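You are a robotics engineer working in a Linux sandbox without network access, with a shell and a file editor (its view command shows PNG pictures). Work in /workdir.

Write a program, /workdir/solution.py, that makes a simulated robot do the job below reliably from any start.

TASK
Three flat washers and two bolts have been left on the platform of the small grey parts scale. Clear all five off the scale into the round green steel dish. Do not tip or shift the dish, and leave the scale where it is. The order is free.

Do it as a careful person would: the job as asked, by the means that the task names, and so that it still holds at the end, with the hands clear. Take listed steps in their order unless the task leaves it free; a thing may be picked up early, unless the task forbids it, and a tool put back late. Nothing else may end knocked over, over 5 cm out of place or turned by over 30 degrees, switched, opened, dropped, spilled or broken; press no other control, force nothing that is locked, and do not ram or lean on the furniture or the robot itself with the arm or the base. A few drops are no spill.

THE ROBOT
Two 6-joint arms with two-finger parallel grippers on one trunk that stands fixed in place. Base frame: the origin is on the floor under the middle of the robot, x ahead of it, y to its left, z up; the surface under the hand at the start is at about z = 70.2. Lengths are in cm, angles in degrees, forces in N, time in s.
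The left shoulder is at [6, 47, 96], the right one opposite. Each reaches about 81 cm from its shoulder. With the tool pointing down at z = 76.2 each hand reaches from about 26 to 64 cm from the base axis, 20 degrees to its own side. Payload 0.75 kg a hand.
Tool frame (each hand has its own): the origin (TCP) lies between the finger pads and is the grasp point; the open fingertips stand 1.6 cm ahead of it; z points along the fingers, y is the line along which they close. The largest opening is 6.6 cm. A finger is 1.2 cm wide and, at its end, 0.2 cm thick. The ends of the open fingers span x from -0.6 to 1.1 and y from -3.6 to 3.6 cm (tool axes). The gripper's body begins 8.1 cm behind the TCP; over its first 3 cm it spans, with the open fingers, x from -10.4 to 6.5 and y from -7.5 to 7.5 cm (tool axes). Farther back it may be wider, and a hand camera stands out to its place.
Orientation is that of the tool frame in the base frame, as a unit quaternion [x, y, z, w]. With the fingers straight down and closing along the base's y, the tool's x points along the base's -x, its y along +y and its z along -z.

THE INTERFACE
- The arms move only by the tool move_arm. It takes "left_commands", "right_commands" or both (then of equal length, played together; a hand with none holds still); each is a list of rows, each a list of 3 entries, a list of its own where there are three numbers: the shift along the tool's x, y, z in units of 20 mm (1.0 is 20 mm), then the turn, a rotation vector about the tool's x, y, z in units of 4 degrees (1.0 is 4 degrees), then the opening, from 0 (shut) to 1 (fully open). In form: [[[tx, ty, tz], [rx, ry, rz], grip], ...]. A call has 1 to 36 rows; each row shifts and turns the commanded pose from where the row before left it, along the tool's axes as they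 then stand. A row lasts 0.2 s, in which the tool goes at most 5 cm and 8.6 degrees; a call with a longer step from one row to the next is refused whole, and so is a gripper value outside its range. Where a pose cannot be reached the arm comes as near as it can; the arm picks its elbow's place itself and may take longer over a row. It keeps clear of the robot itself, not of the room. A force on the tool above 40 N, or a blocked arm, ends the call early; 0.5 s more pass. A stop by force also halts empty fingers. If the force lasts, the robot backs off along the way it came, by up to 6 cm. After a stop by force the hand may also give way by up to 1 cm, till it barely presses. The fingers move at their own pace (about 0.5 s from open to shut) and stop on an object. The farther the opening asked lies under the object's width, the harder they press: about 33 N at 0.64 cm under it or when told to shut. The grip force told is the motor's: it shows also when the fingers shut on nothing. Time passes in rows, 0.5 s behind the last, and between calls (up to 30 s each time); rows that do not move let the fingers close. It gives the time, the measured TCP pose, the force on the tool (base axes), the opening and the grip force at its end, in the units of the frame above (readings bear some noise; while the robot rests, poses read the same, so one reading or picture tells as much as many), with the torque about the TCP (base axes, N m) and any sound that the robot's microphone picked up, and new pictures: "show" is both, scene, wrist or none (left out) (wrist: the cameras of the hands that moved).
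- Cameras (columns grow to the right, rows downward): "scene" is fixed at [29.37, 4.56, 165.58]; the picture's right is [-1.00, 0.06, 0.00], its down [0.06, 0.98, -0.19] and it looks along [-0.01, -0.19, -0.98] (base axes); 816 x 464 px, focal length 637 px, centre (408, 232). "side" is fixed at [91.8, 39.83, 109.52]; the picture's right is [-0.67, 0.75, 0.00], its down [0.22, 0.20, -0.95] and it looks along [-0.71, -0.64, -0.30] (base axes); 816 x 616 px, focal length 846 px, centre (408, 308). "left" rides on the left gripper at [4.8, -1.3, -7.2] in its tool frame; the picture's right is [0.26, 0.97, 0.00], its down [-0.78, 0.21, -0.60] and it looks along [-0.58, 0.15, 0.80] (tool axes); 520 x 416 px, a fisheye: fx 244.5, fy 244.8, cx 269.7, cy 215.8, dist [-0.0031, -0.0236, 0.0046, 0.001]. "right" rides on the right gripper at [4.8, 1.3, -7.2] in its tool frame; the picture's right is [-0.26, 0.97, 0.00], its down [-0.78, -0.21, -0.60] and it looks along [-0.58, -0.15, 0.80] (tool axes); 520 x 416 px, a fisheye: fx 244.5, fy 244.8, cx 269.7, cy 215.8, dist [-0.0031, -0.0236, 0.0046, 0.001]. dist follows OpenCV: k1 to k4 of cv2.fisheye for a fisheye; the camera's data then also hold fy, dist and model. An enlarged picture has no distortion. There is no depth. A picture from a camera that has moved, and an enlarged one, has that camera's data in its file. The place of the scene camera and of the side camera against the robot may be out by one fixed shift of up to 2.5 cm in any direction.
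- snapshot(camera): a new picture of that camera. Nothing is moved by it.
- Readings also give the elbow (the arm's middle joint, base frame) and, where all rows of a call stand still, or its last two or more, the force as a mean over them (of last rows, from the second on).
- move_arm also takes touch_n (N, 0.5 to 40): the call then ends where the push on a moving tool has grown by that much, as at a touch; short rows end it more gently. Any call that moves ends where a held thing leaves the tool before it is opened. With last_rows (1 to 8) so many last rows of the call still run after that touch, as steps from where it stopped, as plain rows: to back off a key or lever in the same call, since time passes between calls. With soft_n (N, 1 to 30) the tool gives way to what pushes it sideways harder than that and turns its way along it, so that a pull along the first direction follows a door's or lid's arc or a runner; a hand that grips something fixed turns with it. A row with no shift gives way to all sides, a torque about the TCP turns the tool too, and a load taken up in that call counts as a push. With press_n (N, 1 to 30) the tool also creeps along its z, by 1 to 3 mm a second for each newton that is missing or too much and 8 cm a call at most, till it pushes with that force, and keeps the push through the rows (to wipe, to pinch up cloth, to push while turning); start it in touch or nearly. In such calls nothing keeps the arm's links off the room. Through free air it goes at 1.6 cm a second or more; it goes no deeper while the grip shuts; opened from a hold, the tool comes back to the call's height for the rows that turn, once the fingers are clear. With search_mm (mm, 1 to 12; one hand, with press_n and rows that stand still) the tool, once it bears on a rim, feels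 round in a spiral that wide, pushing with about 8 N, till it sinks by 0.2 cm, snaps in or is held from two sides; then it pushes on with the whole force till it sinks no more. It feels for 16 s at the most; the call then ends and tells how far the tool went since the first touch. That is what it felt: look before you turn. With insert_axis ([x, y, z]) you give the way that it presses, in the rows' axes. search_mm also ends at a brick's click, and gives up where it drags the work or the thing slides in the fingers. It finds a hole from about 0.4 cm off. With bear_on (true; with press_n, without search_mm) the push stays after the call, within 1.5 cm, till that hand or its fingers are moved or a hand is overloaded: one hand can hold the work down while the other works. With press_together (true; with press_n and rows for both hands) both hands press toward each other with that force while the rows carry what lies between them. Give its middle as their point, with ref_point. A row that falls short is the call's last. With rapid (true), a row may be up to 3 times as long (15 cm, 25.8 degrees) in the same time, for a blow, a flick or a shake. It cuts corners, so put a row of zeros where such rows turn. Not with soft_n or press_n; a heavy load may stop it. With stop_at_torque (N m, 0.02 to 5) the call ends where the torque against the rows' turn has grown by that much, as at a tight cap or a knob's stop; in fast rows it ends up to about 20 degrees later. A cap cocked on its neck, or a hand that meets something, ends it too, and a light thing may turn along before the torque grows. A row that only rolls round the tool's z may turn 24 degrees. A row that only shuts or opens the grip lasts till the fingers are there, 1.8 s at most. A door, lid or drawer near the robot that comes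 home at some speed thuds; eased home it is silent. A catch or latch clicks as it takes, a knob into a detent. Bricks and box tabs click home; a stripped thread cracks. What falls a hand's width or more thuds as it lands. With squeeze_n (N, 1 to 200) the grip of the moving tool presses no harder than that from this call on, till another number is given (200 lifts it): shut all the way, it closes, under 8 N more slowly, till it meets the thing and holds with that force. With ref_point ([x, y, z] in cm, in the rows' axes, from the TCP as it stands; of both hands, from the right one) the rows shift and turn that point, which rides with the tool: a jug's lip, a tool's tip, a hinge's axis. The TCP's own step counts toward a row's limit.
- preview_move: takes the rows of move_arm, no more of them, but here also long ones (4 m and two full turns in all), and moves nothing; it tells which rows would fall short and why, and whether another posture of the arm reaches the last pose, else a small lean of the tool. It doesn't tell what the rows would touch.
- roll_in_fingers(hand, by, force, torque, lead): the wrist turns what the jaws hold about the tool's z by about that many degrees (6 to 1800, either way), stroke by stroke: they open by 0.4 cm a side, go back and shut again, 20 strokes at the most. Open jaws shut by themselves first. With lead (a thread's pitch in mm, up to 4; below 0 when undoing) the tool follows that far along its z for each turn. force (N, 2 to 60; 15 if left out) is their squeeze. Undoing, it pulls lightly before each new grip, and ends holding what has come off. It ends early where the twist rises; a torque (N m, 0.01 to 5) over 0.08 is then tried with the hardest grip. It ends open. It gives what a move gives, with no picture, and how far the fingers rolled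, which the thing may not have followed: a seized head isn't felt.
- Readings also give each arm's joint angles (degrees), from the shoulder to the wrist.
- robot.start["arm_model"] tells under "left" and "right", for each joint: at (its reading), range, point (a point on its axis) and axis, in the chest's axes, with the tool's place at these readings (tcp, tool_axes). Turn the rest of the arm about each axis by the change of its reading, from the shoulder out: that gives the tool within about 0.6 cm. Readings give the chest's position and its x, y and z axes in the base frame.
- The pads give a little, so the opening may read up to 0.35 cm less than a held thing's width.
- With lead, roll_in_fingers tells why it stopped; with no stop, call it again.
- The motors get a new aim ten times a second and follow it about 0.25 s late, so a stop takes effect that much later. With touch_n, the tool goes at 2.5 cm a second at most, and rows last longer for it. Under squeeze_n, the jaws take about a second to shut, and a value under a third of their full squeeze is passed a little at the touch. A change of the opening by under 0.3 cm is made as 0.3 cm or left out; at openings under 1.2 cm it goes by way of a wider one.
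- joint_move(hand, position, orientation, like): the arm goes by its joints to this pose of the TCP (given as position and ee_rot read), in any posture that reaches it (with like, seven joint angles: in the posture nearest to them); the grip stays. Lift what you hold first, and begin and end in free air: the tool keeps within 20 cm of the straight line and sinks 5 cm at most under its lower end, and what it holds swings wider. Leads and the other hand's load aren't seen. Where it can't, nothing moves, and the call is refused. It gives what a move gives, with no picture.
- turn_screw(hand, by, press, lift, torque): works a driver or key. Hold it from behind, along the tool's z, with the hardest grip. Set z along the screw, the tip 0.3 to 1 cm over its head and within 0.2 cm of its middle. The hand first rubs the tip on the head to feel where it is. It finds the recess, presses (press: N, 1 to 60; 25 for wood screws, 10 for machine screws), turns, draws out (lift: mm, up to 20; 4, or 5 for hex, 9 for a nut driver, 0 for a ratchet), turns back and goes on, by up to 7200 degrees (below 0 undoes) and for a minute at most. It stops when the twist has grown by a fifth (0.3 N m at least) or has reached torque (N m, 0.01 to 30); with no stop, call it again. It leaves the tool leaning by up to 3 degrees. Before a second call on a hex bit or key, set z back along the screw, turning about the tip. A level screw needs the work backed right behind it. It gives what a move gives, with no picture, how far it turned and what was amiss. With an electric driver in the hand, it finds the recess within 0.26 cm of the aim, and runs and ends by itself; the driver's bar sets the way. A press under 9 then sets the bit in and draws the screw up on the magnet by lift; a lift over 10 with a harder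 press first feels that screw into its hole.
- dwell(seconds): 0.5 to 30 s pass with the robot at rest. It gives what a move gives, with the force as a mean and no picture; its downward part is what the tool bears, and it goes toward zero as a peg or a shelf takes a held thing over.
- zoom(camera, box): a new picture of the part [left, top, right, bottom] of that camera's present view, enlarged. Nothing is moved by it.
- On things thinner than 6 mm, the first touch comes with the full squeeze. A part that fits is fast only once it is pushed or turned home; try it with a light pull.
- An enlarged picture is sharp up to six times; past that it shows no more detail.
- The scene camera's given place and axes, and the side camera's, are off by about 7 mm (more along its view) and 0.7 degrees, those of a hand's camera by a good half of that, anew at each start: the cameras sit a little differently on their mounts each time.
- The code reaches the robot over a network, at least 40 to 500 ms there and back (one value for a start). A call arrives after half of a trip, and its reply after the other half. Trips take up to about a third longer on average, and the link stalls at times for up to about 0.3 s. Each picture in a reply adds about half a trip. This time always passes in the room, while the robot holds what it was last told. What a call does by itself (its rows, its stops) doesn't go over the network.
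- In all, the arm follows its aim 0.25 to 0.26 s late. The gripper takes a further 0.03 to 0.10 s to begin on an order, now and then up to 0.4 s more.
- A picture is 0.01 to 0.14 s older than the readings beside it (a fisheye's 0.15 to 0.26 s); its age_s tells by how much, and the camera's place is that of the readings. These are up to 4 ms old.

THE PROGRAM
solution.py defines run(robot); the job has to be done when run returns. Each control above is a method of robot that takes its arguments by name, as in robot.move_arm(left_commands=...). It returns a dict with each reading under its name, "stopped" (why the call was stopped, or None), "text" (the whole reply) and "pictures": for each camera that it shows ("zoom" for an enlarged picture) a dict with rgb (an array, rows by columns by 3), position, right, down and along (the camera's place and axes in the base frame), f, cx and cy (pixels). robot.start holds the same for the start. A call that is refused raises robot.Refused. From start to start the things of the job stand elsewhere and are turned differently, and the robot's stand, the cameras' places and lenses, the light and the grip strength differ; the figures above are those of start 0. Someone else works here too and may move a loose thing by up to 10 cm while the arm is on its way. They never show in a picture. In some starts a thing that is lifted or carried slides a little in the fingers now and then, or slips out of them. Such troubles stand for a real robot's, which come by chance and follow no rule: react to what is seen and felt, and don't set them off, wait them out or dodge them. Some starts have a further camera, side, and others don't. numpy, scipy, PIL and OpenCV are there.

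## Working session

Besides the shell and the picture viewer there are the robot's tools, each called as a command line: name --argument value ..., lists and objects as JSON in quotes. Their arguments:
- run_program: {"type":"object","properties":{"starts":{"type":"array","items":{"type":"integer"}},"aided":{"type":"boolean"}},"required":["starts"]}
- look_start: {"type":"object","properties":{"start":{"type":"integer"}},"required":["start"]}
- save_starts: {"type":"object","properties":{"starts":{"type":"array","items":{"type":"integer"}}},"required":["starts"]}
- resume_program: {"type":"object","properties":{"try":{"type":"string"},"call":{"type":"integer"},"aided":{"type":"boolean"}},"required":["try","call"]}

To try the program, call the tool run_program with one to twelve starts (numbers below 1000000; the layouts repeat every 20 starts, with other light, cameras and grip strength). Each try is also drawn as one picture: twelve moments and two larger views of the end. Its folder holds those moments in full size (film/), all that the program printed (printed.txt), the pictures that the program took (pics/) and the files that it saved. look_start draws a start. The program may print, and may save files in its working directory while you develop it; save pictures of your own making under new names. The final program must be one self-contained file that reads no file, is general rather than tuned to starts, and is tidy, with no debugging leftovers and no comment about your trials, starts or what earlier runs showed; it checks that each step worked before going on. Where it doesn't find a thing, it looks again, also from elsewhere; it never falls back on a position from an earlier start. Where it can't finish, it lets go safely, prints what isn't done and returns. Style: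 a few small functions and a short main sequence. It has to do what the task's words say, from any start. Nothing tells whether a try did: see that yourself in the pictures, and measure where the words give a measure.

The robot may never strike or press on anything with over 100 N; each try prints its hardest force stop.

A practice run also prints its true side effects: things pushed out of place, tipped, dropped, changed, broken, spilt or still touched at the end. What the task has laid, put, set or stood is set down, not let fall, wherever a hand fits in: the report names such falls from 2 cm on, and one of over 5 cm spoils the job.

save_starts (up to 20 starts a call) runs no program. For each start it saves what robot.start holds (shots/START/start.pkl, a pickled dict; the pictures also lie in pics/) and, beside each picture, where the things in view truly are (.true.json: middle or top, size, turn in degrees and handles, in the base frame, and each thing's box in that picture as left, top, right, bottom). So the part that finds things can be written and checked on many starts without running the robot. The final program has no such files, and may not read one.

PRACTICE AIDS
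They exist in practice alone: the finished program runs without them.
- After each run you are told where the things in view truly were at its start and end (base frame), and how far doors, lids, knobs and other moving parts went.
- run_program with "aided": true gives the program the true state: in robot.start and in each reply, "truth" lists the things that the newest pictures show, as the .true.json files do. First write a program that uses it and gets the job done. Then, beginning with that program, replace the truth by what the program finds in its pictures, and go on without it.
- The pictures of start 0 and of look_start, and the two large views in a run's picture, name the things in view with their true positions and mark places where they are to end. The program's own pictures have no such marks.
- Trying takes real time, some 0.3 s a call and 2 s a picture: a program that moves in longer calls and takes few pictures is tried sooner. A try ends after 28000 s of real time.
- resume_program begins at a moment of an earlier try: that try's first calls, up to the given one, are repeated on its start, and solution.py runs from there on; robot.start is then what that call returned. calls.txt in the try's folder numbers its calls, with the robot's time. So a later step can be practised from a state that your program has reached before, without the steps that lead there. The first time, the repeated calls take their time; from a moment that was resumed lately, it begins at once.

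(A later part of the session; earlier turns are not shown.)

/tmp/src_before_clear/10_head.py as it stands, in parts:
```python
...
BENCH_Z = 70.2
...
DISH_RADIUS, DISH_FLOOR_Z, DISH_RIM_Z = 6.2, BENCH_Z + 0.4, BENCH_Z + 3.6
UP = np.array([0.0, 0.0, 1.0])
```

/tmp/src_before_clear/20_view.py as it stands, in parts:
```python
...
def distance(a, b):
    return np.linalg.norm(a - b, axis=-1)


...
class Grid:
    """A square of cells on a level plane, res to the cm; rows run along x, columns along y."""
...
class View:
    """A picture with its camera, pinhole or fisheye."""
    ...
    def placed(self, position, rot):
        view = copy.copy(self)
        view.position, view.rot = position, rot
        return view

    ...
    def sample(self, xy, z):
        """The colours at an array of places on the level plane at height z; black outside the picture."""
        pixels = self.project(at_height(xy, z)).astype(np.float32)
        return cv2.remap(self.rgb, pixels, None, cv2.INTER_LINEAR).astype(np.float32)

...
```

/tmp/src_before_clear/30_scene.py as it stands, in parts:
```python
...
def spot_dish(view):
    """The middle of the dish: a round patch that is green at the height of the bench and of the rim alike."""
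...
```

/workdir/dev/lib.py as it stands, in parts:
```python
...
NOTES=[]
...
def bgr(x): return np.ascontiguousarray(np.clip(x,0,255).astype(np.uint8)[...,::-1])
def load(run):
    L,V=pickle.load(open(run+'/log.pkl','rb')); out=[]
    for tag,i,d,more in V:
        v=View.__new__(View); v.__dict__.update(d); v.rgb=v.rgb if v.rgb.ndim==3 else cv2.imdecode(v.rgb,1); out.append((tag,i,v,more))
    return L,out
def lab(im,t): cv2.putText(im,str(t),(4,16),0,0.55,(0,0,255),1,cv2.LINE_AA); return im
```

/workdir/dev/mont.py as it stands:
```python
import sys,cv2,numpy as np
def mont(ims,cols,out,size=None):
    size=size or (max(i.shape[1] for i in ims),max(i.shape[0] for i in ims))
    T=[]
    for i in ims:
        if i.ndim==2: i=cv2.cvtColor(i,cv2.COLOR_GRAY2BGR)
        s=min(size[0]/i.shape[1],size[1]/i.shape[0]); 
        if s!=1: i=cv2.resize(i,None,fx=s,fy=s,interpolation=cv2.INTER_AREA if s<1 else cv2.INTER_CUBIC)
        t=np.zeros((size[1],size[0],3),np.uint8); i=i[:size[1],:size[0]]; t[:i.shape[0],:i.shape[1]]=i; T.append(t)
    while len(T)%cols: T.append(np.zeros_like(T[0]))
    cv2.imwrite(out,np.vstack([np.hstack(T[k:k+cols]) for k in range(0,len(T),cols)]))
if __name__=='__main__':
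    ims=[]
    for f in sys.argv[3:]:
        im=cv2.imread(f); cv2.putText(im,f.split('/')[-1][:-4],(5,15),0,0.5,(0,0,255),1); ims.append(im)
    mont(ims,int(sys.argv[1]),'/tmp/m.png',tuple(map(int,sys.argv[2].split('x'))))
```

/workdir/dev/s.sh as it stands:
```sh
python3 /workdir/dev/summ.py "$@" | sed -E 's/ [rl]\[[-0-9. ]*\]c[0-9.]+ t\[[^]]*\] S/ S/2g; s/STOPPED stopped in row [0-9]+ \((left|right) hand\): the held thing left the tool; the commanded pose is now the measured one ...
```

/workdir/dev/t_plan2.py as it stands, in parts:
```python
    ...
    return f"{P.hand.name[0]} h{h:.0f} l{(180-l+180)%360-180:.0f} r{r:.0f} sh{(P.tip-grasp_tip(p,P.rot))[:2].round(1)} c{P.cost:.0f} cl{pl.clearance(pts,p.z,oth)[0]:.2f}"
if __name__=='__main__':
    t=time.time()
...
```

run_program --starts '[1008,394,457]' --aided true

```text
start 1008: the program ran to its end; ended at 649 s after 412 calls; force stops 0; side effects: none; picture: runs/023_start1008/film.png
truly, at the start (base frame, cm): bolt middle [52.4, -4.4, 72.9], turned 61.0 degrees; washer dish middle [24.6, 7.2, 72.0], turned -99.0 degrees; bolt middle [59.4, -8.3, 72.9], turned 61.0 degrees; washer middle [48.2, -10.1, 72.1], turned -29.0 degrees; washer middle [52.5, -12.5, 72.1], turned -29.0 degrees; washer middle [56.9, -14.9, 72.1], turned -29.0 degrees; parts scale middle [56.7, -9.1, 71.1], turned 61.0 degrees; fuel bottle cap middle [60.0, -35.0, 88.6], turned -90.0 degrees; fuel bottle middle [60.0, -35.0, 79.7], turned -90.0 degrees; funnel middle [62.0, -49.0, 75.2], turned -90.0 degrees; spark plugs carton middle [56.5, 22.5, 72.9], turned -99.0 degrees; hose clips carton middle [56.5, -65.5, 73.7], turned -76.0 degrees; parts scale tare button middle [66.9, -8.5, 72.1], slid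 to -0.0 (shut 0.0, open 0.2)
truly, at the end (base frame, cm): bolt middle [24.3, 7.4, 71.5], turned 99.0 degrees; washer dish middle [24.5, 7.1, 72.0], turned -99.0 degrees; bolt middle [25.2, 8.9, 71.4], turned 104.0 degrees; washer middle [22.4, 6.7, 70.7], turned -76.0 degrees; washer middle [22.4, 6.4, 71.2], turned -74.0 degrees; washer middle [22.1, 6.6, 71.0], turned -65.0 degrees; parts scale middle [56.7, -9.0, 71.1], turned 61.0 degrees; fuel bottle cap middle [60.0, -35.0, 88.6], turned -90.0 degrees; fuel bottle middle [60.0, -35.0, 79.7], turned -90.0 degrees; funnel middle [62.0, -49.0, 75.2], turned -90.0 degrees; hose clips carton middle [56.5, -65.5, 73.7], turned -76.0 degrees; tool box lid middle [69.3, 53.1, 79.9], turned to -0.0 degrees (shut 0.0, open 100.0); spark plugs carton middle [56.5, 22.5, 72.9], turned -99.0 degrees
truly, parts that move: parts scale tare button slides from 0 (shut) to 2 (open) mm: -0 at the start, -0 to -0 on the way, -0 at the end; crimper anvil slides from 0 (shut) to 11 (open) mm: -0 at the start, -0 to -0 on the way, -0 at the end; crimper jaws turns from 0 (shut) to 6 (open) degrees: -0 at the start, -0 to -0 on the way, -0 at the end; left tool box latch turns from 0 (shut) to 60 (open) degrees: 0 at the start, 0 to 0 on the way, 0 at the end; tool box lid turns from 0 (shut) to 100 (open) degrees: -0 at the start, -0 to -0 on the way, -0 at the end; right tool box latch turns from 0 (shut) to 60 (open) degrees: 0 at the start, 0 to 0 on the way, 0 at the end

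start 394: the program ran to its end; ended at 539 s after 440 calls; force stops 0; side effects: none; picture: runs/023_start394/film.png
truly, at the start (base frame, cm): bolt middle [61.6, 5.6, 72.9], turned -37.0 degrees; washer dish middle [25.2, 14.4, 72.0], turned 139.0 degrees; bolt middle [56.8, -0.8, 72.9], turned -37.0 degrees; washer middle [56.6, 10.6, 72.1], turned -127.0 degrees; washer middle [53.6, 6.6, 72.1], turned -127.0 degrees; washer middle [50.6, 2.6, 72.1], turned -127.0 degrees; parts scale middle [56.4, 2.0, 71.1], turned -37.0 degrees; spark plugs carton middle [56.5, 27.5, 72.9], turned -99.0 degrees; right tool box latch middle [56.8, 43.8, 76.4], turned to 0.0 degrees (shut 0.0, open 60.0); fuel bottle cap middle [60.0, -30.0, 88.6], turned -90.0 degrees; parts scale tare button middle [55.7, -8.2, 72.1], slid to -0.0 (shut 0.0, open 0.2)
truly, at the end (base frame, cm): bolt middle [24.6, 12.9, 71.5], turned -108.0 degrees; washer dish middle [25.2, 14.4, 72.0], turned 139.0 degrees; bolt middle [26.4, 13.6, 72.1], turned -29.0 degrees; washer middle [29.6, 14.0, 70.7], turned -126.0 degrees; washer middle [26.1, 11.1, 70.9], turned -157.0 degrees; washer middle [26.7, 13.4, 70.7], turned -107.0 degrees; parts scale middle [56.4, 2.0, 71.1], turned -37.0 degrees; fuel bottle cap middle [60.0, -30.0, 88.6], turned -90.0 degrees; crimper anvil middle [51.8, 69.4, 81.9], slid to -0.0 (shut 0.0, open 1.1); right tool box latch middle [56.8, 43.8, 76.4], turned to 0.0 degrees (shut 0.0, open 60.0); rubber mallet middle [39.4, 65.3, 73.2], turned -126.0 degrees; crimper jaws middle [48.3, 68.9, 72.8], turned to -0.0 degrees (shut 0.0, open 6.0); fuel bottle middle [60.0, -30.0, 79.7], turned -90.0 degrees; hose clips carton middle [56.5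, -60.5, 73.7], turned -76.0 degrees; funnel middle [62.0, -44.0, 75.2], turned -90.0 degrees; spark plugs carton middle [56.5, 27.5, 72.9], turned -99.0 degrees
truly, parts that move: right tool box latch turns from 0 (shut) to 60 (open) degrees: 0 at the start, 0 to 0 on the way, 0 at the end; parts scale tare button slides from 0 (shut) to 2 (open) mm: -0 at the start, -0 to -0 on the way, -0 at the end; crimper anvil slides from 0 (shut) to 11 (open) mm: -0 at the start, -0 to -0 on the way, -0 at the end; crimper jaws turns from 0 (shut) to 6 (open) degrees: -0 at the start, -0 to -0 on the way, -0 at the end; left tool box latch turns from 0 (shut) to 60 (open) degrees: 0 at the start, 0 to 0 on the way, 0 at the end; tool box lid turns from 0 (shut) to 100 (open) degrees: -0 at the start, -0 to -0 on the way, -0 at the end

start 457: the program ran to its end; ended at 329 s after 280 calls; force stops 0; side effects: none; picture: runs/023_start457/film.png
truly, at the start (base frame, cm): bolt middle [53.3, 0.7, 72.9], turned -16.0 degrees; washer dish middle [25.7, -1.0, 72.0], turned 111.0 degrees; bolt middle [51.1, -7.0, 72.9], turned -16.0 degrees; washer middle [46.8, 3.6, 72.1], turned -106.0 degrees; washer middle [45.4, -1.2, 72.1], turned -106.0 degrees; washer middle [44.1, -6.0, 72.1], turned -106.0 degrees; parts scale middle [49.7, -4.5, 71.1], turned -16.0 degrees; fuel bottle cap middle [60.0, -35.0, 88.6], turned -90.0 degrees; parts scale tare button middle [52.6, -14.3, 72.1], slid to -0.0 (shut 0.0, open 0.2); fuel bottle middle [60.0, -35.0, 79.7], turned -90.0 degrees; spark plugs carton middle [56.5, 22.5, 72.9], turned -99.0 degrees; right tool box latch middle [56.8, 38.8, 76.4], turned to 0.0 degrees (shut 0.0, open 60.0)
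truly, at the end (base frame, cm): bolt middle [26.2, -3.2, 71.6], turned -166.0 degrees; washer dish middle [25.7, -1.0, 72.0], turned 111.0 degrees; bolt middle [26.1, -0.3, 71.6], turned -9.0 degrees; washer middle [24.5, 0.7, 70.7], turned -97.0 degrees; washer middle [24.8, -3.0, 70.9], turned -133.0 degrees; washer middle [26.3, -1.3, 70.7], turned -101.0 degrees; parts scale middle [49.7, -4.5, 71.1], turned -16.0 degrees; crimper anvil middle [51.9, 64.4, 81.9], slid to -0.0 (shut 0.0, open 1.1); fuel bottle cap middle [60.0, -35.0, 88.6], turned -90.0 degrees; rubber mallet middle [39.4, 60.3, 73.2], turned -126.0 degrees; right tool box latch middle [56.8, 38.8, 76.4], turned to 0.0 degrees (shut 0.0, open 60.0); crimper jaws middle [48.3, 63.9, 72.8], turned to -0.0 degrees (shut 0.0, open 6.0); fuel bottle middle [60.0, -35.0, 79.7], turned -90.0 degrees; left tool box latch middle [56.0, 66.7, 76.4], turned to 0.0 degrees (shut 0.0, open 60.0); funnel middle [62.0, -49.0, 75.2], turned -90.0 degrees; hose clips carton middle [56.5, -65.5, 73.7], turned -76.0 degrees
truly, parts that move: parts scale tare button slides from 0 (shut) to 2 (open) mm: -0 at the start, -0 to -0 on the way, -0 at the end; right tool box latch turns from 0 (shut) to 60 (open) degrees: 0 at the start, 0 to 0 on the way, 0 at the end; crimper anvil slides from 0 (shut) to 11 (open) mm: -0 at the start, -0 to -0 on the way, -0 at the end; crimper jaws turns from 0 (shut) to 6 (open) degrees: -0 at the start, -0 to -0 on the way, -0 at the end; left tool box latch turns from 0 (shut) to 60 (open) degrees: 0 at the start, 0 to 0 on the way, 0 at the end; tool box lid turns from 0 (shut) to 100 (open) degrees: -0 at the start, -0 to -0 on the way, -0 at the end
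```

```bash
cd /workdir && cp /tmp/final_v1.py solution.py && bash dev/s.sh runs/023_start1008 runs/023_start394 runs/023_start457
```

```text
## runs/023_start1008 
[13] b[60.04 -7.48]64 s0.72 F[28]b0.47 r[64 32 0.]c34.80 t[0.48 0.26 0.28] S[0.18 0.32 -0.13] (few) (few) (few) r[129 32 0.]c15.37 R[0.12 -0.05 -0.08] low 74.5 w 0.85
[98] b[53.15 -3.58]60 s0.71 r[60 20 0.]c21.73 t[0.26 0.22 0.36] S[0.15 0.12 -0.07] (few) r[101 16 16.]c22.99 R[0.25 -0.11 -0.03] D1 low 74.7 w 0.85
[154] w[48.77 -9.74] s0.42 r[41 0 0.]c0.00 t[0.12 0.04 0.33] S[0.29 0.07 -0.01] r[-4 -16 8.]c17.87 R[0.08 -0.27 -0.46] D11 low 74.7 w 2.24
[210] b[60.32 -7.62]64 s0.73 r[64 32 0.]c54.81 t[0.02 0.05 0.24] S[-0.14 0. 0.09] (few) r[100 16 8.]c32.12 R[0.18 0.05 0.18] D21 low 74.6 w 2.41>0.85
[279] w[57.63 -14.61] s0.94 r[32 8 0.]c8.00 t[0.27 0.02 0.26] S[0.3 0.16 -0.05] (few) r[-4 -16 8.]c31.70 R[0.1 -0.17 -0.24] D22 low 74.8 w 2.28
[340] w[53.17 -12.09] s0.64 r[37 2 0.]c2.00 t[0.15 0.11 0.32] S[0.39 0.03 -0.03] S[0.04 0.11 -0.] r[-4 -16 8.]c27.18 R[0.01 -0.19 -0.22] D23 low 74.8 w 2.28
[412] real time 486.59 cpu 75.49
## runs/023_start394 
[9] w[50.4 1.02] s0.83 l[-46 14 0.]c14.00 t[0.08 -0.03 -0.22] S[-0.23 0.03 0.06] S[-0.02 -0. -0.01] l[-31 0 0.]c6.40 R[0.03 0.04 0.08] D1 low 74.5 w 2.24
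[76] w[56.28 8.91] s0.81 l[-37 10 0.]c10.00 t[0.07 0.19 -0.18] S[-0.33 -0.13 0.05] S[-0.18 0.15 0.04] !![122] SLIP [30.68 13.76 75.44] 0.00 D1 low 74.9 w 2.24>0.00
[130] w[53.33 4.99] s0.82 l[-42 12 0.]c12.00 t[0.17 -0.1 -0.19] S[-0.03 0.04 0.01] !![166] SLIP [36.93 10.7 75.32] 0.00 D1 low 74.8 w 2.27>2.24>0.00
[174] b[61.59 3.93]328 s0.76 l[-40 36 0.]c36.20 t[-0.14 -0.03 -0.16] S[-0.29 0.12 0.21] (few) l[-106 32 0.]c27.96 R[-0.03 0.18 -0.06] D11 low 74.9 w 0.90>0.86
[226] b[56.82 -2.33]324 s0.75 l[-40 36 0.]c36.43 t[0.32 -0.08 -0.16] S[0.03 -0.14 -0.03] l[-31 8 0.]c36.90 R[-0.09 0.06 0.03] D12 D12 F[294]b0.48 D12 D12 low 74.7 w 0.86
[300] w[38.06 10.23] s0.76 l[-49 0 0.]c0.00 t[-0.14 0.06 -0.21] S[-0.28 0.16 -0.01] (few) l[-106 16 -8.]c64.62 R[0.2 0.02 -0.01] D22 D22 F[363]b0.47 D22 D22 low 74.8 w 2.30
[369] w[32.66 14.14] s0.60 F[376]b0.57 l[9 -18 0.]c24.00 t[0.22 -0.08 -0.18] S[0.31 0.21 0.08] S[-0.23 -0.22 -0.08] S[0.05 0.09 0.01] l[-16 0 0.]c67.56 R[-0.25 0.35 -0.14] D32 low 74.9 w 2.24
[440] real time 480.52 cpu 116.32
## runs/023_start457 
[9] w[44.26 -6.02] s0.89 r[47 0 0.]c0.00 t[0.12 0.26 0.] S[0.27 -0.12 0.01] r[52 0 0.]c-0.20 R[-0.15 0.01 -0.14] D1 low 74.7 w 2.28
[61] w[45.6 -1.2] s0.87 r[49 6 0.]c6.00 t[0.2 0.28 0.] S[0.26 0. -0.04] r[37 -8 0.]c7.80 R[0.13 -0.22 -0.08] D2 low 74.8 w 2.28>2.23
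[114] w[47. 3.61] s0.87 l[-47 4 -0.]c4.00 t[0.21 -0.14 0.01] S[0.22 -0.06 -0.02] l[-38 -8 0.]c5.63 R[-0.11 0.1 -0.04] D3 low 74.9 w 2.28
[168] b[51.45 -7.24]344 s0.73 r[-16 -4 18.]c63.19 t[-0.17 0.03 0.04] S[-0.12 0.14 0.01] r[-8 -8 8.]c23.55 R[0.18 -0. 0.09] D31 low 74.6 w 0.83
[220] b[50.04 -4.75]332 s0.74 r[152 0 -6.]c19.79 t[0.04 0.09 0.] S[0.01 0.06 -0.01] r[7 0 0.]c26.58 R[-0.06 -0.05 0.] D32 low 74.8 w 0.85
[280] real time 272.58 cpu 54.54
```

```bash
cd /workdir && sed -n 1,150p runs/023_start1008/notes.txt | grep -v "low point\|preview" | cut -c1-170
```

```text
[1] play l tip [30.81 47.   98.7 ] lag [-0.19 -0.   -0.31] w 6.60 Fz 3.70
[2] play r tip [ 31.38 -46.93  98.98] lag [ 0.38  0.07 -0.03] w 6.60 Fz 1.70
[3] spot_scale 0.52
[5] spot_scale 0.52
[6] play l tip [36.92  4.75 92.26] lag [0.06 0.41 0.26] w 5.00 Fz -1.20
[7] fingertips left [array([ 0.18, -2.57]), array([0.2 , 2.49])]
[7] lens [0.26 0.06 0.11]
[8] locate 314 239 [ 0.15  0.45  0.62 -0.17 -1.26 -1.71]
[8] found itself left [0.16 0.28 0.74] [-0.17 -1.26 -1.71]
[9] spot_scale 1.51
[10] scale Scale(xy=array([57.44, -8.58]), yaw=np.float64(61.0112040990899)) 1.05
[11] play l tip [30.63 46.87 98.92] lag [-0.37 -0.13 -0.09] w 6.60 Fz 0.30
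[12] spot_dish 0.81 [24.6  7.8]
[13] seen by scene b[53.14 -3.58]60 s0.71 | b[60.04 -7.48]64 s0.72
[13] ==== GRASP b[60.04 -7.48]64 s0.72
[15] plan right [60.04 -7.48 72.26] [64. 32.  0.] 34.78 near 50.05
[17] plan right [23.7   9.36 71.56] [131.  32.   0.] 24.16 near 18.90
[18] play r tip [ 55.87 -10.53  92.45] lag [0.16 0.11 0.45] w 5.00 Fz -6.00
[19] fingertips right [array([ 0.6 , -2.57]), array([0.58, 2.4 ])]
[19] lens [-0.07  0.09 -0.05]
[20] locate 146 129 [ 0.87 -0.31  0.77  2.25  2.48 -1.52]
[20] found itself right [ 0.63 -0.18  0.62] [ 2.25  2.48 -1.52]
[21] seen by right w[ 53.14 -12.18] s0.93 | w[ 57.59 -14.68] s0.86 | b[53.14 -3.68]64 s0.73 | b[60.34 -7.58]64 s0.76
[23] plan right [60.34 -7.58 72.26] [64. 32.  0.] 34.80 near 49.72
[24] play r tip [60.19 -7.84 80.86] lag [-0.05 -0.04  0.6 ] w 2.52 Fz 5.60
[25] locate 55 36 [ 0.46 -0.03 -0.1   0.42  0.19 -0.78]
[25] found itself right [ 1.17 -0.24  0.56] [ 2.68  2.65 -2.29]
[26] seen by right b[60.44 -7.68]64 s0.84
[27] play r tip [60.58 -8.05 76.4 ] lag [ 0.24 -0.16  0.63] w 2.52 Fz 5.30
[28] seen by right b[57.34 -6.38]272 s0.47 FALSE | b[60.54 -7.38]64 s0.76
[29] play r tip [60.37 -7.7  73.24] lag [ 0.18 -0.26  0.61] w 2.52 Fz 7.70
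[30] play r tip [60.76 -7.44 72.55] lag [ 0.51 -0.11  0.89] w 2.48 Fz 8.40
[31] play r tip [60.92 -7.33 72.54] lag [ 0.67 -0.    1.29] w 2.52 Fz 13.00
[31] touch [0.48 0.26 0.28] [ 0.31 -0.39 -0.17]
[32] play r tip [60.93 -7.32 72.26] lag [0.68 0.01 0.99] w 2.52 Fz 8.40
[32] SEAT [ 0.18  0.32 -0.13] 0.13
[33] play r tip [60.9  -7.24 72.28] lag [0.65 0.09 1.  ] w 0.85 Fz 9.80
[35] plan right [25.5   9.36 72.2 ] [86. 16. 16.] 30.97 near 19.25
[36] play r tip [60.16 -7.7  72.3 ] lag [-0.09 -0.37 -1.88] w 0.85 Fz -9.30
[37] play r tip [59.86 -7.77 74.57] lag [-0.39 -0.44 -2.55] w 0.85 Fz -11.30
[38] play r tip [59.86 -7.75 75.38] lag [-0.38 -0.42 -2.53] w 0.85 Fz -10.30
[39] play r tip [56.56 -6.62 74.89] lag [-0.18 -0.42 -2.29] w 0.85 Fz -10.00
[40] play r tip [56.46 -6.65 75.65] lag [-0.28 -0.45 -2.33] w 0.85 Fz -10.30
[41] play r tip [53.43 -5.37 75.56] lag [-0.18 -0.74 -2.19] w 0.85 Fz -8.60
[42] play r tip [50.38 -3.83 75.33] lag [-0.11 -0.75 -2.34] w 0.85 Fz -9.60
[43] play r tip [47.33 -2.12 75.64] lag [-0.04 -0.59 -2.26] w 0.85 Fz -10.40
[44] play r tip [44.2  -0.63 75.57] lag [-0.04 -0.66 -2.3 ] w 0.85 Fz -10.40
[45] play r tip [40.94  0.58 75.71] lag [-0.18 -1.01 -2.27] w 0.85 Fz -9.20
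[46] play r tip [38.15  2.49 76.81] lag [ 0.15 -0.65 -1.19] w 0.85 Fz -3.00
[47] play r tip [35.35  4.44 77.06] lag [ 0.47 -0.25  0.09] w 0.85 Fz 2.40
[48] play r tip [32.37  6.05 75.7 ] lag [ 0.62 -0.2  -0.02] w 0.85 Fz 3.80
[49] play r tip [29.15  7.73 75.41] lag [ 0.53 -0.07 -0.42] w 0.85 Fz 1.70
[50] play r tip [25.92  8.89 75.02] lag [ 0.42 -0.47 -1.2 ] w 0.85 Fz -2.20
[51] play r tip [25.81  8.75 75.02] lag [ 0.31 -0.61 -2.02] w 0.85 Fz -6.20
[52] play r tip [25.64  8.54 75.03] lag [ 0.14 -0.81 -2.85] w 0.85 Fz -10.00
[53] play r tip [25.59  8.47 75.7 ] lag [ 0.09 -0.89 -3.02] w 0.85 Fz -8.80
[54] locate few 2.50 9
[55] spot_dish 0.53 [25.8  7.4]
[57] plan right [24.9   8.96 71.59] [130.  32.   0.] 21.37 near 18.95
[58] play r tip [25.44  7.8  75.53] lag [-0.01 -0.76 -2.48] w 0.85 Fz -9.10
[59] play r tip [25.29  7.96 75.41] lag [-0.03 -0.7  -2.57] w 0.85 Fz -8.30
[60] play r tip [25.18  8.03 75.41] lag [ 0.01 -0.73 -2.49] w 0.85 Fz -9.00
[61] play r tip [25.08  8.12 75.45] lag [ 0.04 -0.74 -2.23] w 0.85 Fz -7.30
[62] play r tip [25.09  8.13 75.49] lag [ 0.19 -0.83 -1.94] w 0.85 Fz -5.20
[63] locate few 2.50 12
[64] spot_dish 0.33 [26.2  6. ]
[66] plan right [25.3   7.56 71.59] [129.  32.   0.] 15.37 near 19.37
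[67] play r tip [25.27  6.76 74.12] lag [-0.03 -0.8  -2.31] w 0.85 Fz -8.90
[68] play r tip [25.3   6.83 75.11] lag [-0.   -0.73 -2.47] w 0.85 Fz -9.60
[69] locate few 2.50 14
[70] spot_dish 0.45 [25.4  7.4]
[71] play r tip [28.3   4.89 74.79] lag [-0.24 -0.66 -2.23] w 0.85 Fz -9.70
[72] play r tip [28.45  4.99 75.66] lag [-0.09 -0.56 -2.16] w 0.85 Fz -9.80
[73] play r tip [31.49  3.55 75.26] lag [-0.28 -0.72 -2.15] w 0.85 Fz -8.70
[74] play r tip [34.68  2.3  75.33] lag [-0.32 -0.69 -2.05] w 0.85 Fz -8.90
[75] play r tip [37.93  1.24 75.37] lag [-0.31 -0.47 -1.91] w 0.85 Fz -9.80
[76] play r tip [41.04 -0.11 75.28] lag [-0.44 -0.54 -1.84] w 0.85 Fz -8.30
[77] play r tip [44.24 -1.38 75.63] lag [-0.47 -0.54 -1.42] w 0.85 Fz -3.60
[78] play r tip [47.79 -2.28 76.74] lag [-0.16 -0.15  0.13] w 0.85 Fz 4.50
[79] play r tip [50.98 -3.45 75.31] lag [-0.2  -0.04  0.26] w 0.85 Fz 5.30
[80] play r tip [54.4  -4.79 75.41] lag [-0.02 -0.11  0.5 ] w 0.85 Fz 4.50
[81] play r tip [57.72 -5.91 75.01] lag [0.06 0.05 0.33] w 0.85 Fz 4.50
[82] play r tip [61.05 -7.25 75.32] lag [ 0.15 -0.01  0.47] w 0.85 Fz 5.40
[83] play r tip [61.   -7.33 74.1 ] lag [ 0.11 -0.1   0.52] w 0.85 Fz 5.70
[84] play r tip [61.01 -7.31 72.5 ] lag [ 0.22 -0.17  0.44] w 0.85 Fz 6.90
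[85] play r tip [61.02 -7.29 72.5 ] lag [ 0.23 -0.15  0.14] w 0.85 Fz 2.20
[85] RELEASE [ 0.12 -0.05 -0.08] 
[86] play r tip [60.9  -7.32 72.49] lag [ 0.11 -0.18  0.14] w 1.67 Fz 4.50
[87] play r tip [60.23 -7.67 80.08] lag [-0.67 -0.35 -2.72] w 1.67 Fz -9.40
[88] play r tip [60.44 -7.7  80.45] lag [-0.46 -0.38 -2.35] w 6.56 Fz -6.30
[89] play r tip [ 54.01 -12.23  92.38] lag [ 0.05  0.15 -1.62] w 6.56 Fz -2.70
[90] play r tip [ 31.14 -46.93  99.01] lag [0.14 0.07 0.  ] w 6.56 Fz 1.10
[91] spot_scale 0.52
[92] play l tip [36.96  4.63 92.56] lag [0.11 0.29 0.56] w 5.00 Fz -3.70
[93] locate 278 217 [ 0.   -0.05  0.02 -0.02 -0.   -0.  ]
[93] found itself left [0.17 0.23 0.76] [-0.19 -1.26 -1.71]
[94] spot_scale 1.48
[95] scale Scale(xy=array([57.45, -8.58]), yaw=np.float64(60.91708001803833)) 1.04
[96] play l tip [31.1  46.67 98.48] lag [ 0.1  -0.33 -0.53] w 6.60 Fz 0.20
[97] spot_dish 0.81 [24.6  7.8]
[98] seen by scene b[53.15 -3.58]60 s0.71 | b[60.35 -7.58]64 s0.73
[98] ==== GRASP b[53.15 -3.58]60 s0.71
[100] plan right [53.15 -3.58 72.14] [60. 16. -0.] 17.74 near 42.91
[102] plan right [26.4   7.8  72.11] [26.  0.  8.] 24.45 near 19.59
[103] play r tip [49.21 -7.74 92.52] lag [-0.   -0.53  0.52] w 5.07 Fz -3.30
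[104] locate 173 156 [-0.62  0.17  0.42 -0.81  0.21  0.11]
[104] found itself right [ 0.52 -0.17  0.63] [ 1.86  2.85 -2.21]
[105] seen by right w[48.75 -9.73] s0.82 | w[ 53.2  -12.18] s0.59 | b[53.05 -3.58]60 s0.72 | b[60.35 -7.58]64 s0.70
[107] plan right [53.05 -3.58 72.17] [60. 20.  0.] 21.73 near 43.16
[108] play r tip [52.89 -4.04 80.52] lag [-0.09 -0.32  0.35] w 2.55 Fz 3.50
[109] locate 65 40 [ 0.34  0.16 -0.08 -0.12  0.22 -0.39]
[109] found itself right [ 0.87 -0.05  0.52] [ 1.75  3.06 -2.6 ]
[110] seen by right b[53.35 -3.48]64 s0.73
```

```bash
cd /workdir && cat dev/lib.py; ls runs/023_start1008/pics | grep png | head -40 | tr '\n' ' '; cat dev/t_dish.py
```

```text
import glob,os,sys,pickle,json
D=os.path.dirname(os.path.abspath(__file__))
NOTES=[]
def note(*a): NOTES.append(a)
def keep(*a): pass
for f in sorted(glob.glob(D+'/src/*.py')): exec(compile(open(f).read(),f,'exec'))
from mont import mont
np.set_printoptions(precision=2,suppress=True,linewidth=200)
def bgr(x): return np.ascontiguousarray(np.clip(x,0,255).astype(np.uint8)[...,::-1])
def load(run):
    L,V=pickle.load(open(run+'/log.pkl','rb')); out=[]
    for tag,i,d,more in V:
        v=View.__new__(View); v.__dict__.update(d); v.rgb=v.rgb if v.rgb.ndim==3 else cv2.imdecode(v.rgb,1); out.append((tag,i,v,more))
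    return L,out
def lab(im,t): cv2.putText(im,str(t),(4,16),0,0.55,(0,0,255),1,cv2.LINE_AA); return im
000_left.png 000_right.png 000_scene.png 000_side.png 004_scene.png 005_scene.png 006_scene.png 008_zoom.png 009_left.png 011_left.png 012_zoom.png 015_scene.png 016_zoom.png 024_zoom.png 025_right.png 026_zoom.png 031_right.png 032_zoom.png 035_zoom.png 068_right.png 069_right.png 078_right.png 080_right.png 086_right.png 087_right.png 113_scene.png 115_left.png 116_left.png 117_zoom.png 120_scene.png 121_zoom.png 128_right.png 129_zoom.png 133_right.png 134_zoom.png 137_zoom.png 163_right.png 164_right.png 172_right.png 173_zoom.png from lib import *
E=[]
for s in range(60):
    st=pickle.load(open(f'/workdir/shots/{s}/start.pkl','rb')); v=View(st['pictures']['scene'])
    T=json.load(open(f'/workdir/shots/{s}/pics/000_scene.true.json'))['things']
    S=[t for t in T if t['name']=='parts scale'][0]; D=[t for t in T if t['name']=='washer dish'][0]
    sc,k=fit_scale(v,spot_scale(v)); d=spot_dish(v)
    yaw=(sc.yaw-S['yaw']+90)%180-90
    e=d-(sc.xy+k*turned(np.array(D['centre'][:2])-S['centre'][:2],yaw)); E.append([*e,NOTES[-1][1]])
E=np.array(E); print(E.mean(0),E.std(0),np.abs(E).max(0),np.sort(E[:,2])[:8])
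for r in (2,14,19):
    L,V=load(f'/workdir/runs/006_start{r}')
    for t,i,v,m in V:
        if t in('overdish','scene'):
            d=spot_dish(v); tr=[x[1] for x in m[-1] if x[0]=='washer dish']
            print(r,t,NOTES[-1][1],d-tr[0] if tr and d is not None else d)
        if t in('lifted',): d=spot_dish(v); print(r,t,NOTES[-1])
```

```bash
cd /workdir/dev && python3 - <<'E'
from lib import *
P='/workdir/runs/023_start1008/pics/'
ims=[lab(cv2.imread(P+f+'.png'),f) for f in ('069_right','080_right','087_right','004_scene','012_zoom','016_zoom')]
mont(ims,3,'/tmp/m.png',(520,416))
E
```

```text
(no output)
```

View /tmp/m.png

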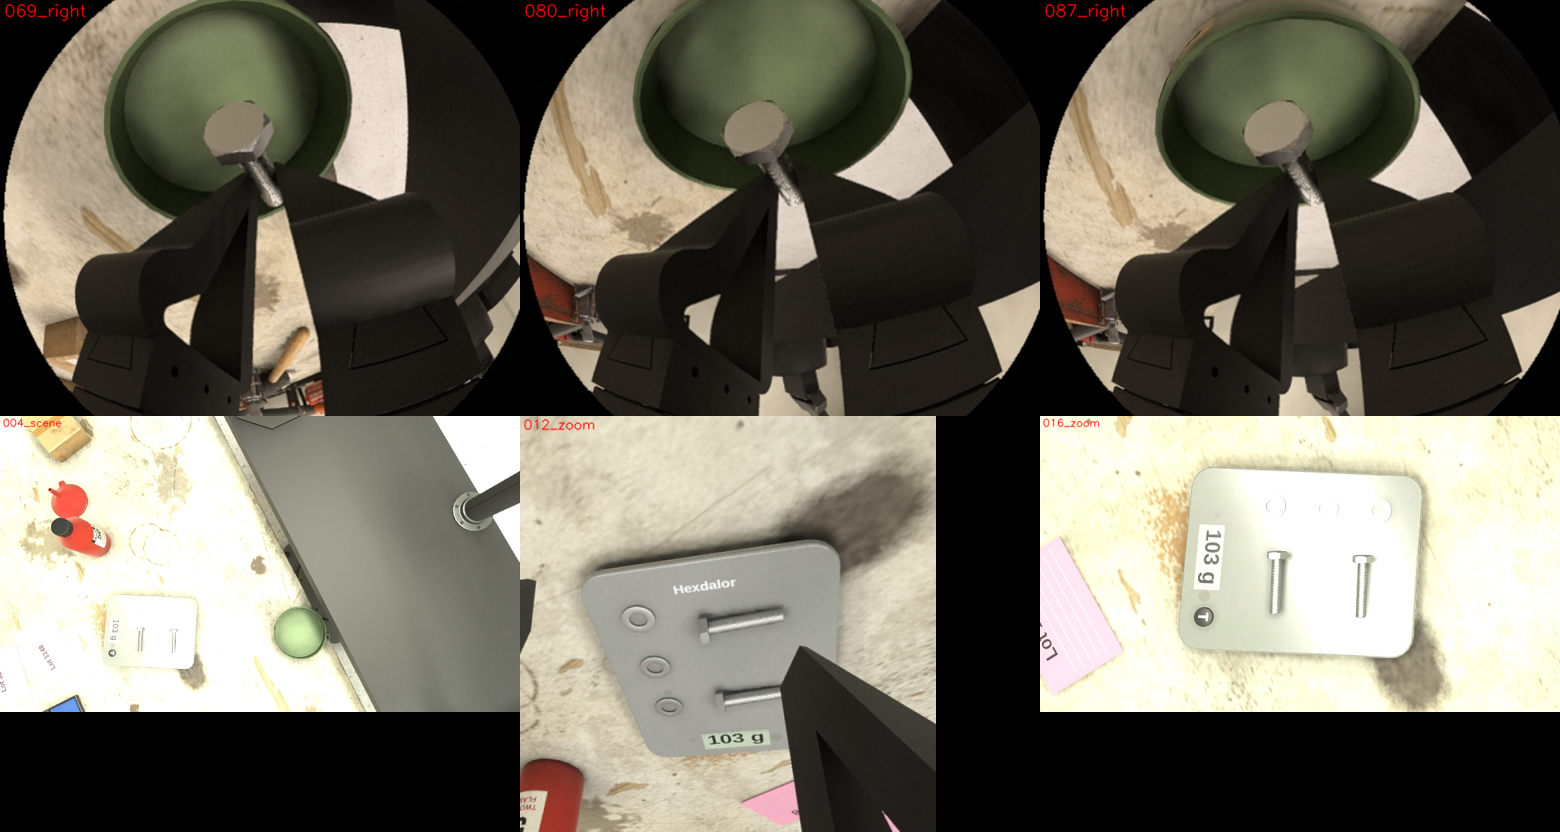

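```bash
cd /workdir/dev && cat > t_dish2.py <<'E'
from lib import *
L,V=load('../runs/023_start1008')
ims=[]
for t,i,v,m in V:
    if t=='self' and i in(54,63,69):
        print(i,v.position)
        g=Grid((25,7),12,12)
        for z in (BENCH_Z,DISH_RIM_Z):
            im=bgr(v.sample(g.xy,z)*1.3); d=spot_dish(v)
            cv2.circle(im,((d-g.xy[0,0])*12)[::-1].astype(int),int(6.2*12),(0,0,255),1); ims.append(lab(im,f'{i} {z}'))
        for dz in(-1.5,-1,-.5,0,.5,1,1.5):
            d=spot_dish(v.placed(v.position+dz*UP,v.rot)); print('   ',dz,NOTES[-1][1:])
mont(ims,6,'/tmp/m.png',(290,290))
for k in (53,62,68): print([(t['name'],t['centre']) for t in L[k+1][2].get('truth',[]) if t['name'] in('bolt','washer dish')])
E
python3 t_dish2.py
```

```text
54 [25.86  2.11 83.44]
    -1.5 (0.3392612934112549, array([26.8,  7.4]))
    -1 (0.36867305636405945, array([26.4,  7.6]))
    -0.5 (0.4254446029663086, array([26. ,  7.4]))
    0 (0.525307834148407, array([25.8,  7.4]))
    0.5 (0.6275650262832642, array([25.6,  7.4]))
    1 (0.5861833095550537, array([25.6,  7.2]))
    1.5 (0.4870041310787201, array([25.6,  7.2]))
63 [29.48  1.   80.96]
    -1.5 (0.24179208278656006, array([26.4,  8.8]))
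    -1 (0.22913818061351776, array([26.2,  8.6]))
    -0.5 (0.25786593556404114, array([25.8,  8.2]))
    0 (0.3218194246292114, array([25.4,  7.4]))
    0.5 (0.4736662209033966, array([25.6,  7. ]))
    1 (0.5147058963775635, array([25.4,  7.8]))
    1.5 (0.39534884691238403, array([25.6,  8.4]))
69 [29.57 -0.39 80.6 ]
    -1.5 (0.2643638849258423, array([25.4,  7.4]))
    -1 (0.30574557185173035, array([25.4,  7.6]))
    -0.5 (0.35362517833709717, array([25.2,  7.4]))
    0 (0.4507524073123932, array([25.4,  7.4]))
    0.5 (0.5745554566383362, array([25.4,  7.6]))
    1 (0.576949417591095, array([25.4,  7.8]))
    1.5 (0.4374145269393921, array([25.6,  8.4]))
[('bolt', [52.5, -4.4, 72.9]), ('washer dish', [24.6, 7.2, 72.0]), ('bolt', [24.8, 7.7, 77.1])]
[('bolt', [52.5, -4.4, 72.9]), ('washer dish', [24.6, 7.2, 72.0]), ('bolt', [25.0, 7.5, 76.8])]
[('bolt', [52.5, -4.4, 72.9]), ('washer dish', [24.6, 7.2, 72.0]), ('bolt', [25.2, 6.2, 76.3])]
```

View /tmp/m.png

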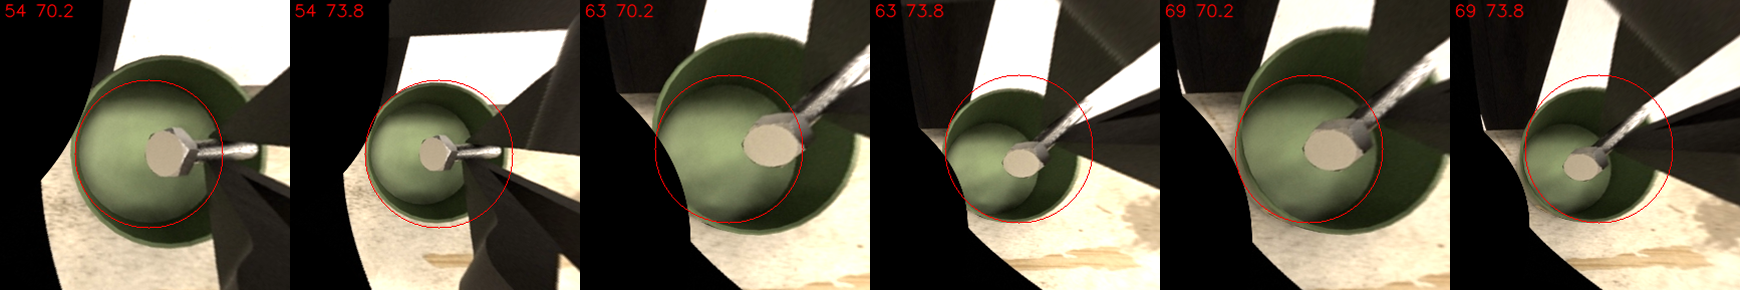

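```bash
cd /workdir/dev && cat > t_dish3.py <<'E'
from lib import *
import re
from multiprocessing import Pool
cv2.setNumThreads(1)
DZ=np.arange(-1.2,1.3,0.4)
def one(run):
    L,V=load(run); N=open(run+'/notes.txt').read().split('\n'); out=[]
    sc=[l for l in N if 'spot_dish' in l]
    if not sc: return out
    d0=np.array([float(x) for x in re.findall(r'-?\d+\.\d*',sc[0].split('spot_dish')[1])[1:3]])
    dish_calls={int(l[1:l.index(']')]) for l in sc}
    ok={int(l[1:l.index(']')]) for l in N if 'found itself' in l}
    for t,i,v,m in V:
        if t=='self' and i+1 in dish_calls and distance(v.position[:2],d0)<14 and v.position[2]<90:
            R=[]
            for dz in np.arange(-2.0,2.1,0.4):
                spot_dish(v.placed(v.position+dz*UP,v.rot)); R.append([NOTES[-1][1],*(NOTES[-1][2]-d0)])
            out.append((run,i,i in ok,v.position[2],np.array(R)))
    return out
if __name__=='__main__':
    runs=sorted(glob.glob('../runs/01[235]_*')+glob.glob('../runs/023_*'))
    O=sum(Pool(4).map(one,runs),[]); pickle.dump(O,open('/tmp/O.pkl','wb'))
E
time python3 t_dish3.py; python3 - <<'E'
import pickle,numpy as np
np.set_printoptions(precision=2,suppress=True,linewidth=200)
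O=pickle.load(open('/tmp/O.pkl','rb')); dz=np.arange(-2.0,2.1,0.4)
for flag in(True,False):
    R=np.array([o[4] for o in O if o[2]==flag]); print('located',flag,len(R))
    b=R[:,:,0].argmax(1); print(' best dz',np.unique(dz[b].round(1),return_counts=True))
    for k in(3,5,7):
        e=np.hypot(*R[:,k,1:].T); print(' fixed dz',dz[k].round(1),'err pct',np.percentile(e,[50,90,100]),'score',np.percentile(R[:,k,0],[0,10,50]))
    B=R[np.arange(len(R)),b]; print(' best err pct',np.percentile(np.hypot(*B[:,1:].T),[50,90,100]),'score',np.percentile(B[:,0],[0,10,50]))
E
```

```text
Still running in the background as job /tmp/bash_jobs.1000/32ff154e71d9 (pid 6337).
```

```bash
nproc; ps aux --sort=-%cpu | head -8 | cut -c1-150; free -g | head -2
```

```text
2
USER       PID %CPU %MEM    VSZ   RSS TTY      STAT START   TIME COMMAND
root         1  0.7  0.3  66004 13924 ?        S<Ll 15:00   2:11 /process_api --firecracker-init --addr 0.0.0.0:2024 --max-ws-buffer-size 32768 --bloc
root      6415  0.6  0.0      0     0 ?        I    19:37   0:02 [kdamond.0]
root        51  0.2  0.0      0     0 ?        S    15:00   0:36 [kswapd0]
               total        used        free      shared  buff/cache   available
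Mem:               3           3           0           0           0           0
```

```bash
kill -- -$(cat /tmp/bash_jobs.1000/32ff154e71d9/pid); sleep 2; cd /workdir/dev && python3 - <<'E'
s=open('t_dish3.py').read()
s=s.replace("L,V=load(run);","L,V=pickle.load(open(run+'/log.pkl','rb')); del L;")
s=s.replace("    for t,i,v,m in V:\n","    for t,i,d,m in V:\n        v=View.__new__(View); v.__dict__.update(d)\n")
s=s.replace("            R=[]\n","            R=[]; v.rgb=cv2.imdecode(v.rgb,1)\n")
s=s.replace("O=sum(Pool(4).map(one,runs),[])","O=sum(map(one,runs),[])")
open('t_dish3.py','w').write(s)
E
time timeout 540 python3 t_dish3.py; cat > t_dish4.py <<'E'
import pickle,numpy as np
np.set_printoptions(precision=2,suppress=True,linewidth=200)
O=pickle.load(open('/tmp/O.pkl','rb')); dz=np.arange(-2.0,2.1,0.4)
for flag in(True,False):
    R=np.array([o[4] for o in O if o[2]==flag]); print('located',flag,len(R))
    b=R[:,:,0].argmax(1); print(' best dz',np.unique(dz[b].round(1),return_counts=True))
    for k in(3,5,7):
        e=np.hypot(*R[:,k,1:].T); print(' fixed dz',dz[k].round(1),'err pct',np.percentile(e,[50,90,100]),'score',np.percentile(R[:,k,0],[0,10,50]))
    B=R[np.arange(len(R)),b]; print(' best err pct',np.percentile(np.hypot(*B[:,1:].T),[50,90,100]),'score',np.percentile(B[:,0],[0,10,50]))
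E
python3 t_dish4.py
```

```text
real	9m0.162s
user	1m34.532s
sys	3m7.044s
Traceback (most recent call last):
  File "/workdir/dev/t_dish4.py", line 3, in <module>
    O=pickle.load(open('/tmp/O.pkl','rb')); dz=np.arange(-2.0,2.1,0.4)
                  ~~~~^^^^^^^^^^^^^^^^^^^
FileNotFoundError: [Errno 2] No such file or directory: '/tmp/O.pkl'
```

```bash
free -m | head -2; ps aux --sort=-rss | head -4 | cut -c1-140; cd /workdir; ls -la runs/012_start*/log.pkl runs/023*/log.pkl | awk '{print $5/1e6, $9}' | head -8; df -h /workdir /tmp | cat; du -sh runs
```

```text
               total        used        free      shared  buff/cache   available
Mem:            3984         274        3785          13          98        3710
USER       PID %CPU %MEM    VSZ   RSS TTY      STAT START   TIME COMMAND
root         1  0.7  0.3  65492 13484 ?        S<Ll 15:00   2:13 /process_api --firecracker-init --addr 0.0.0.0:2024 --max-ws-buffer-size 32
agent     6641  0.0  0.1   7112  4236 ?        R    19:52   0:00 ps aux --sort=-rss
9.05647 runs/012_start32/log.pkl
9.37264 runs/012_start33/log.pkl
8.9987 runs/012_start35/log.pkl
9.29294 runs/012_start38/log.pkl
10.7637 runs/012_start40/log.pkl
11.637 runs/012_start41/log.pkl
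9.29103 runs/012_start42/log.pkl
10.0736 runs/012_start43/log.pkl
Filesystem      Size  Used Avail Use% Mounted on
/dev/vda        252G  7.9G   74G  10% /
/dev/vda        252G  7.9G   74G  10% /
6.1G	runs
```

```bash
cd /workdir/dev && sed -i 's/R.append(\[NOTES\[-1\]\[1\],\*(NOTES\[-1\]\[2\]-d0)\])/R.append([NOTES[-1][1],*(NOTES[-1][2]-d0)]); NOTES.clear()/' t_dish3.py && time timeout 540 python3 t_dish3.py; python3 t_dish4.py
```

```text
located True 143
 best dz (array([-0.4, -0. ,  0.4]), array([  1, 131,  11]))
 fixed dz -0.8 err pct [0.45 0.72 1.84] score [0.33 0.38 0.44]
 fixed dz -0.0 err pct [0.2  0.45 0.82] score [0.42 0.52 0.58]
 fixed dz 0.8 err pct [0.28 0.59 1.02] score [0.34 0.41 0.47]
 best err pct [0.2  0.4  0.82] score [0.42 0.53 0.58]
located False 27
 best dz (array([-0.4, -0. ,  0.4,  0.8]), array([ 1,  5, 11, 10]))
 fixed dz -0.8 err pct [1.   2.54 3.42] score [0.23 0.27 0.33]
 fixed dz -0.0 err pct [0.72 1.26 1.41] score [0.32 0.43 0.48]
 fixed dz 0.8 err pct [0.82 1.22 1.41] score [0.29 0.43 0.52]
 best err pct [0.72 1.13 1.26] score [0.45 0.49 0.56]
real	2m57.724s
user	2m30.768s
sys	0m19.357s
```

save_starts --starts '[5000,5001,5002,5003,5004,5005,5006,5007,5008,5009,5010,5011,5012,5013,5014,5015,5016,5017,5018,5019]'

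```text
shots/5000: start.pkl, pics/000_scene.true.json, pics/000_right.true.json, pics/000_left.true.json, pics/000_side.true.json
shots/5001: start.pkl, pics/000_scene.true.json, pics/000_right.true.json, pics/000_left.true.json, pics/000_side.true.json
shots/5002: start.pkl, pics/000_scene.true.json, pics/000_right.true.json, pics/000_left.true.json, pics/000_side.true.json
shots/5003: start.pkl, pics/000_scene.true.json, pics/000_right.true.json, pics/000_left.true.json, pics/000_side.true.json
shots/5004: start.pkl, pics/000_scene.true.json, pics/000_right.true.json, pics/000_left.true.json, pics/000_side.true.json
shots/5005: start.pkl, pics/000_scene.true.json, pics/000_right.true.json, pics/000_left.true.json, pics/000_side.true.json
shots/5006: start.pkl, pics/000_scene.true.json, pics/000_right.true.json, pics/000_left.true.json, pics/000_side.true.json
shots/5007: start.pkl, pics/000_scene.true.json, pics/000_right.true.json, pics/000_left.true.json, pics/000_side.true.json
shots/5008: start.pkl, pics/000_scene.true.json, pics/000_right.true.json, pics/000_left.true.json, pics/000_side.true.json
shots/5009: start.pkl, pics/000_scene.true.json, pics/000_right.true.json, pics/000_left.true.json, pics/000_side.true.json
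shots/5010: start.pkl, pics/000_scene.true.json, pics/000_right.true.json, pics/000_left.true.json, pics/000_side.true.json
shots/5011: start.pkl, pics/000_scene.true.json, pics/000_right.true.json, pics/000_left.true.json, pics/000_side.true.json
shots/5012: start.pkl, pics/000_scene.true.json, pics/000_right.true.json, pics/000_left.true.json, pics/000_side.true.json
shots/5013: start.pkl, pics/000_scene.true.json, pics/000_right.true.json, pics/000_left.true.json, pics/000_side.true.json
shots/5014: start.pkl, pics/000_scene.true.json, pics/000_right.true.json, pics/000_left.true.json, pics/000_side.true.json
shots/5015: start.pkl, pics/000_scene.true.json, pics/000_right.true.json, pics/000_left.true.json, pics/000_side.true.json
shots/5016: start.pkl, pics/000_scene.true.json, pics/000_right.true.json, pics/000_left.true.json, pics/000_side.true.json
shots/5017: start.pkl, pics/000_scene.true.json, pics/000_right.true.json, pics/000_left.true.json, pics/000_side.true.json
shots/5018: start.pkl, pics/000_scene.true.json, pics/000_right.true.json, pics/000_left.true.json, pics/000_side.true.json
shots/5019: start.pkl, pics/000_scene.true.json, pics/000_right.true.json, pics/000_left.true.json, pics/000_side.true.json
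```

save_starts --starts '[5020,5021,5022,5023,5024,5025,5026,5027,5028,5029,5030,5031,5032,5033,5034,5035,5036,5037,5038,5039]'

```text
shots/5020: start.pkl, pics/000_scene.true.json, pics/000_right.true.json, pics/000_left.true.json, pics/000_side.true.json
shots/5021: start.pkl, pics/000_scene.true.json, pics/000_right.true.json, pics/000_left.true.json, pics/000_side.true.json
shots/5022: start.pkl, pics/000_scene.true.json, pics/000_right.true.json, pics/000_left.true.json, pics/000_side.true.json
shots/5023: start.pkl, pics/000_scene.true.json, pics/000_right.true.json, pics/000_left.true.json, pics/000_side.true.json
shots/5024: start.pkl, pics/000_scene.true.json, pics/000_right.true.json, pics/000_left.true.json, pics/000_side.true.json
shots/5025: start.pkl, pics/000_scene.true.json, pics/000_right.true.json, pics/000_left.true.json, pics/000_side.true.json
shots/5026: start.pkl, pics/000_scene.true.json, pics/000_right.true.json, pics/000_left.true.json, pics/000_side.true.json
shots/5027: start.pkl, pics/000_scene.true.json, pics/000_right.true.json, pics/000_left.true.json, pics/000_side.true.json
shots/5028: start.pkl, pics/000_scene.true.json, pics/000_right.true.json, pics/000_left.true.json, pics/000_side.true.json
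shots/5029: start.pkl, pics/000_scene.true.json, pics/000_right.true.json, pics/000_left.true.json, pics/000_side.true.json
shots/5030: start.pkl, pics/000_scene.true.json, pics/000_right.true.json, pics/000_left.true.json, pics/000_side.true.json
shots/5031: start.pkl, pics/000_scene.true.json, pics/000_right.true.json, pics/000_left.true.json, pics/000_side.true.json
shots/5032: start.pkl, pics/000_scene.true.json, pics/000_right.true.json, pics/000_left.true.json, pics/000_side.true.json
shots/5033: start.pkl, pics/000_scene.true.json, pics/000_right.true.json, pics/000_left.true.json, pics/000_side.true.json
shots/5034: start.pkl, pics/000_scene.true.json, pics/000_right.true.json, pics/000_left.true.json, pics/000_side.true.json
shots/5035: start.pkl, pics/000_scene.true.json, pics/000_right.true.json, pics/000_left.true.json, pics/000_side.true.json
shots/5036: start.pkl, pics/000_scene.true.json, pics/000_right.true.json, pics/000_left.true.json, pics/000_side.true.json
shots/5037: start.pkl, pics/000_scene.true.json, pics/000_right.true.json, pics/000_left.true.json, pics/000_side.true.json
shots/5038: start.pkl, pics/000_scene.true.json, pics/000_right.true.json, pics/000_left.true.json, pics/000_side.true.json
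shots/5039: start.pkl, pics/000_scene.true.json, pics/000_right.true.json, pics/000_left.true.json, pics/000_side.true.json
```

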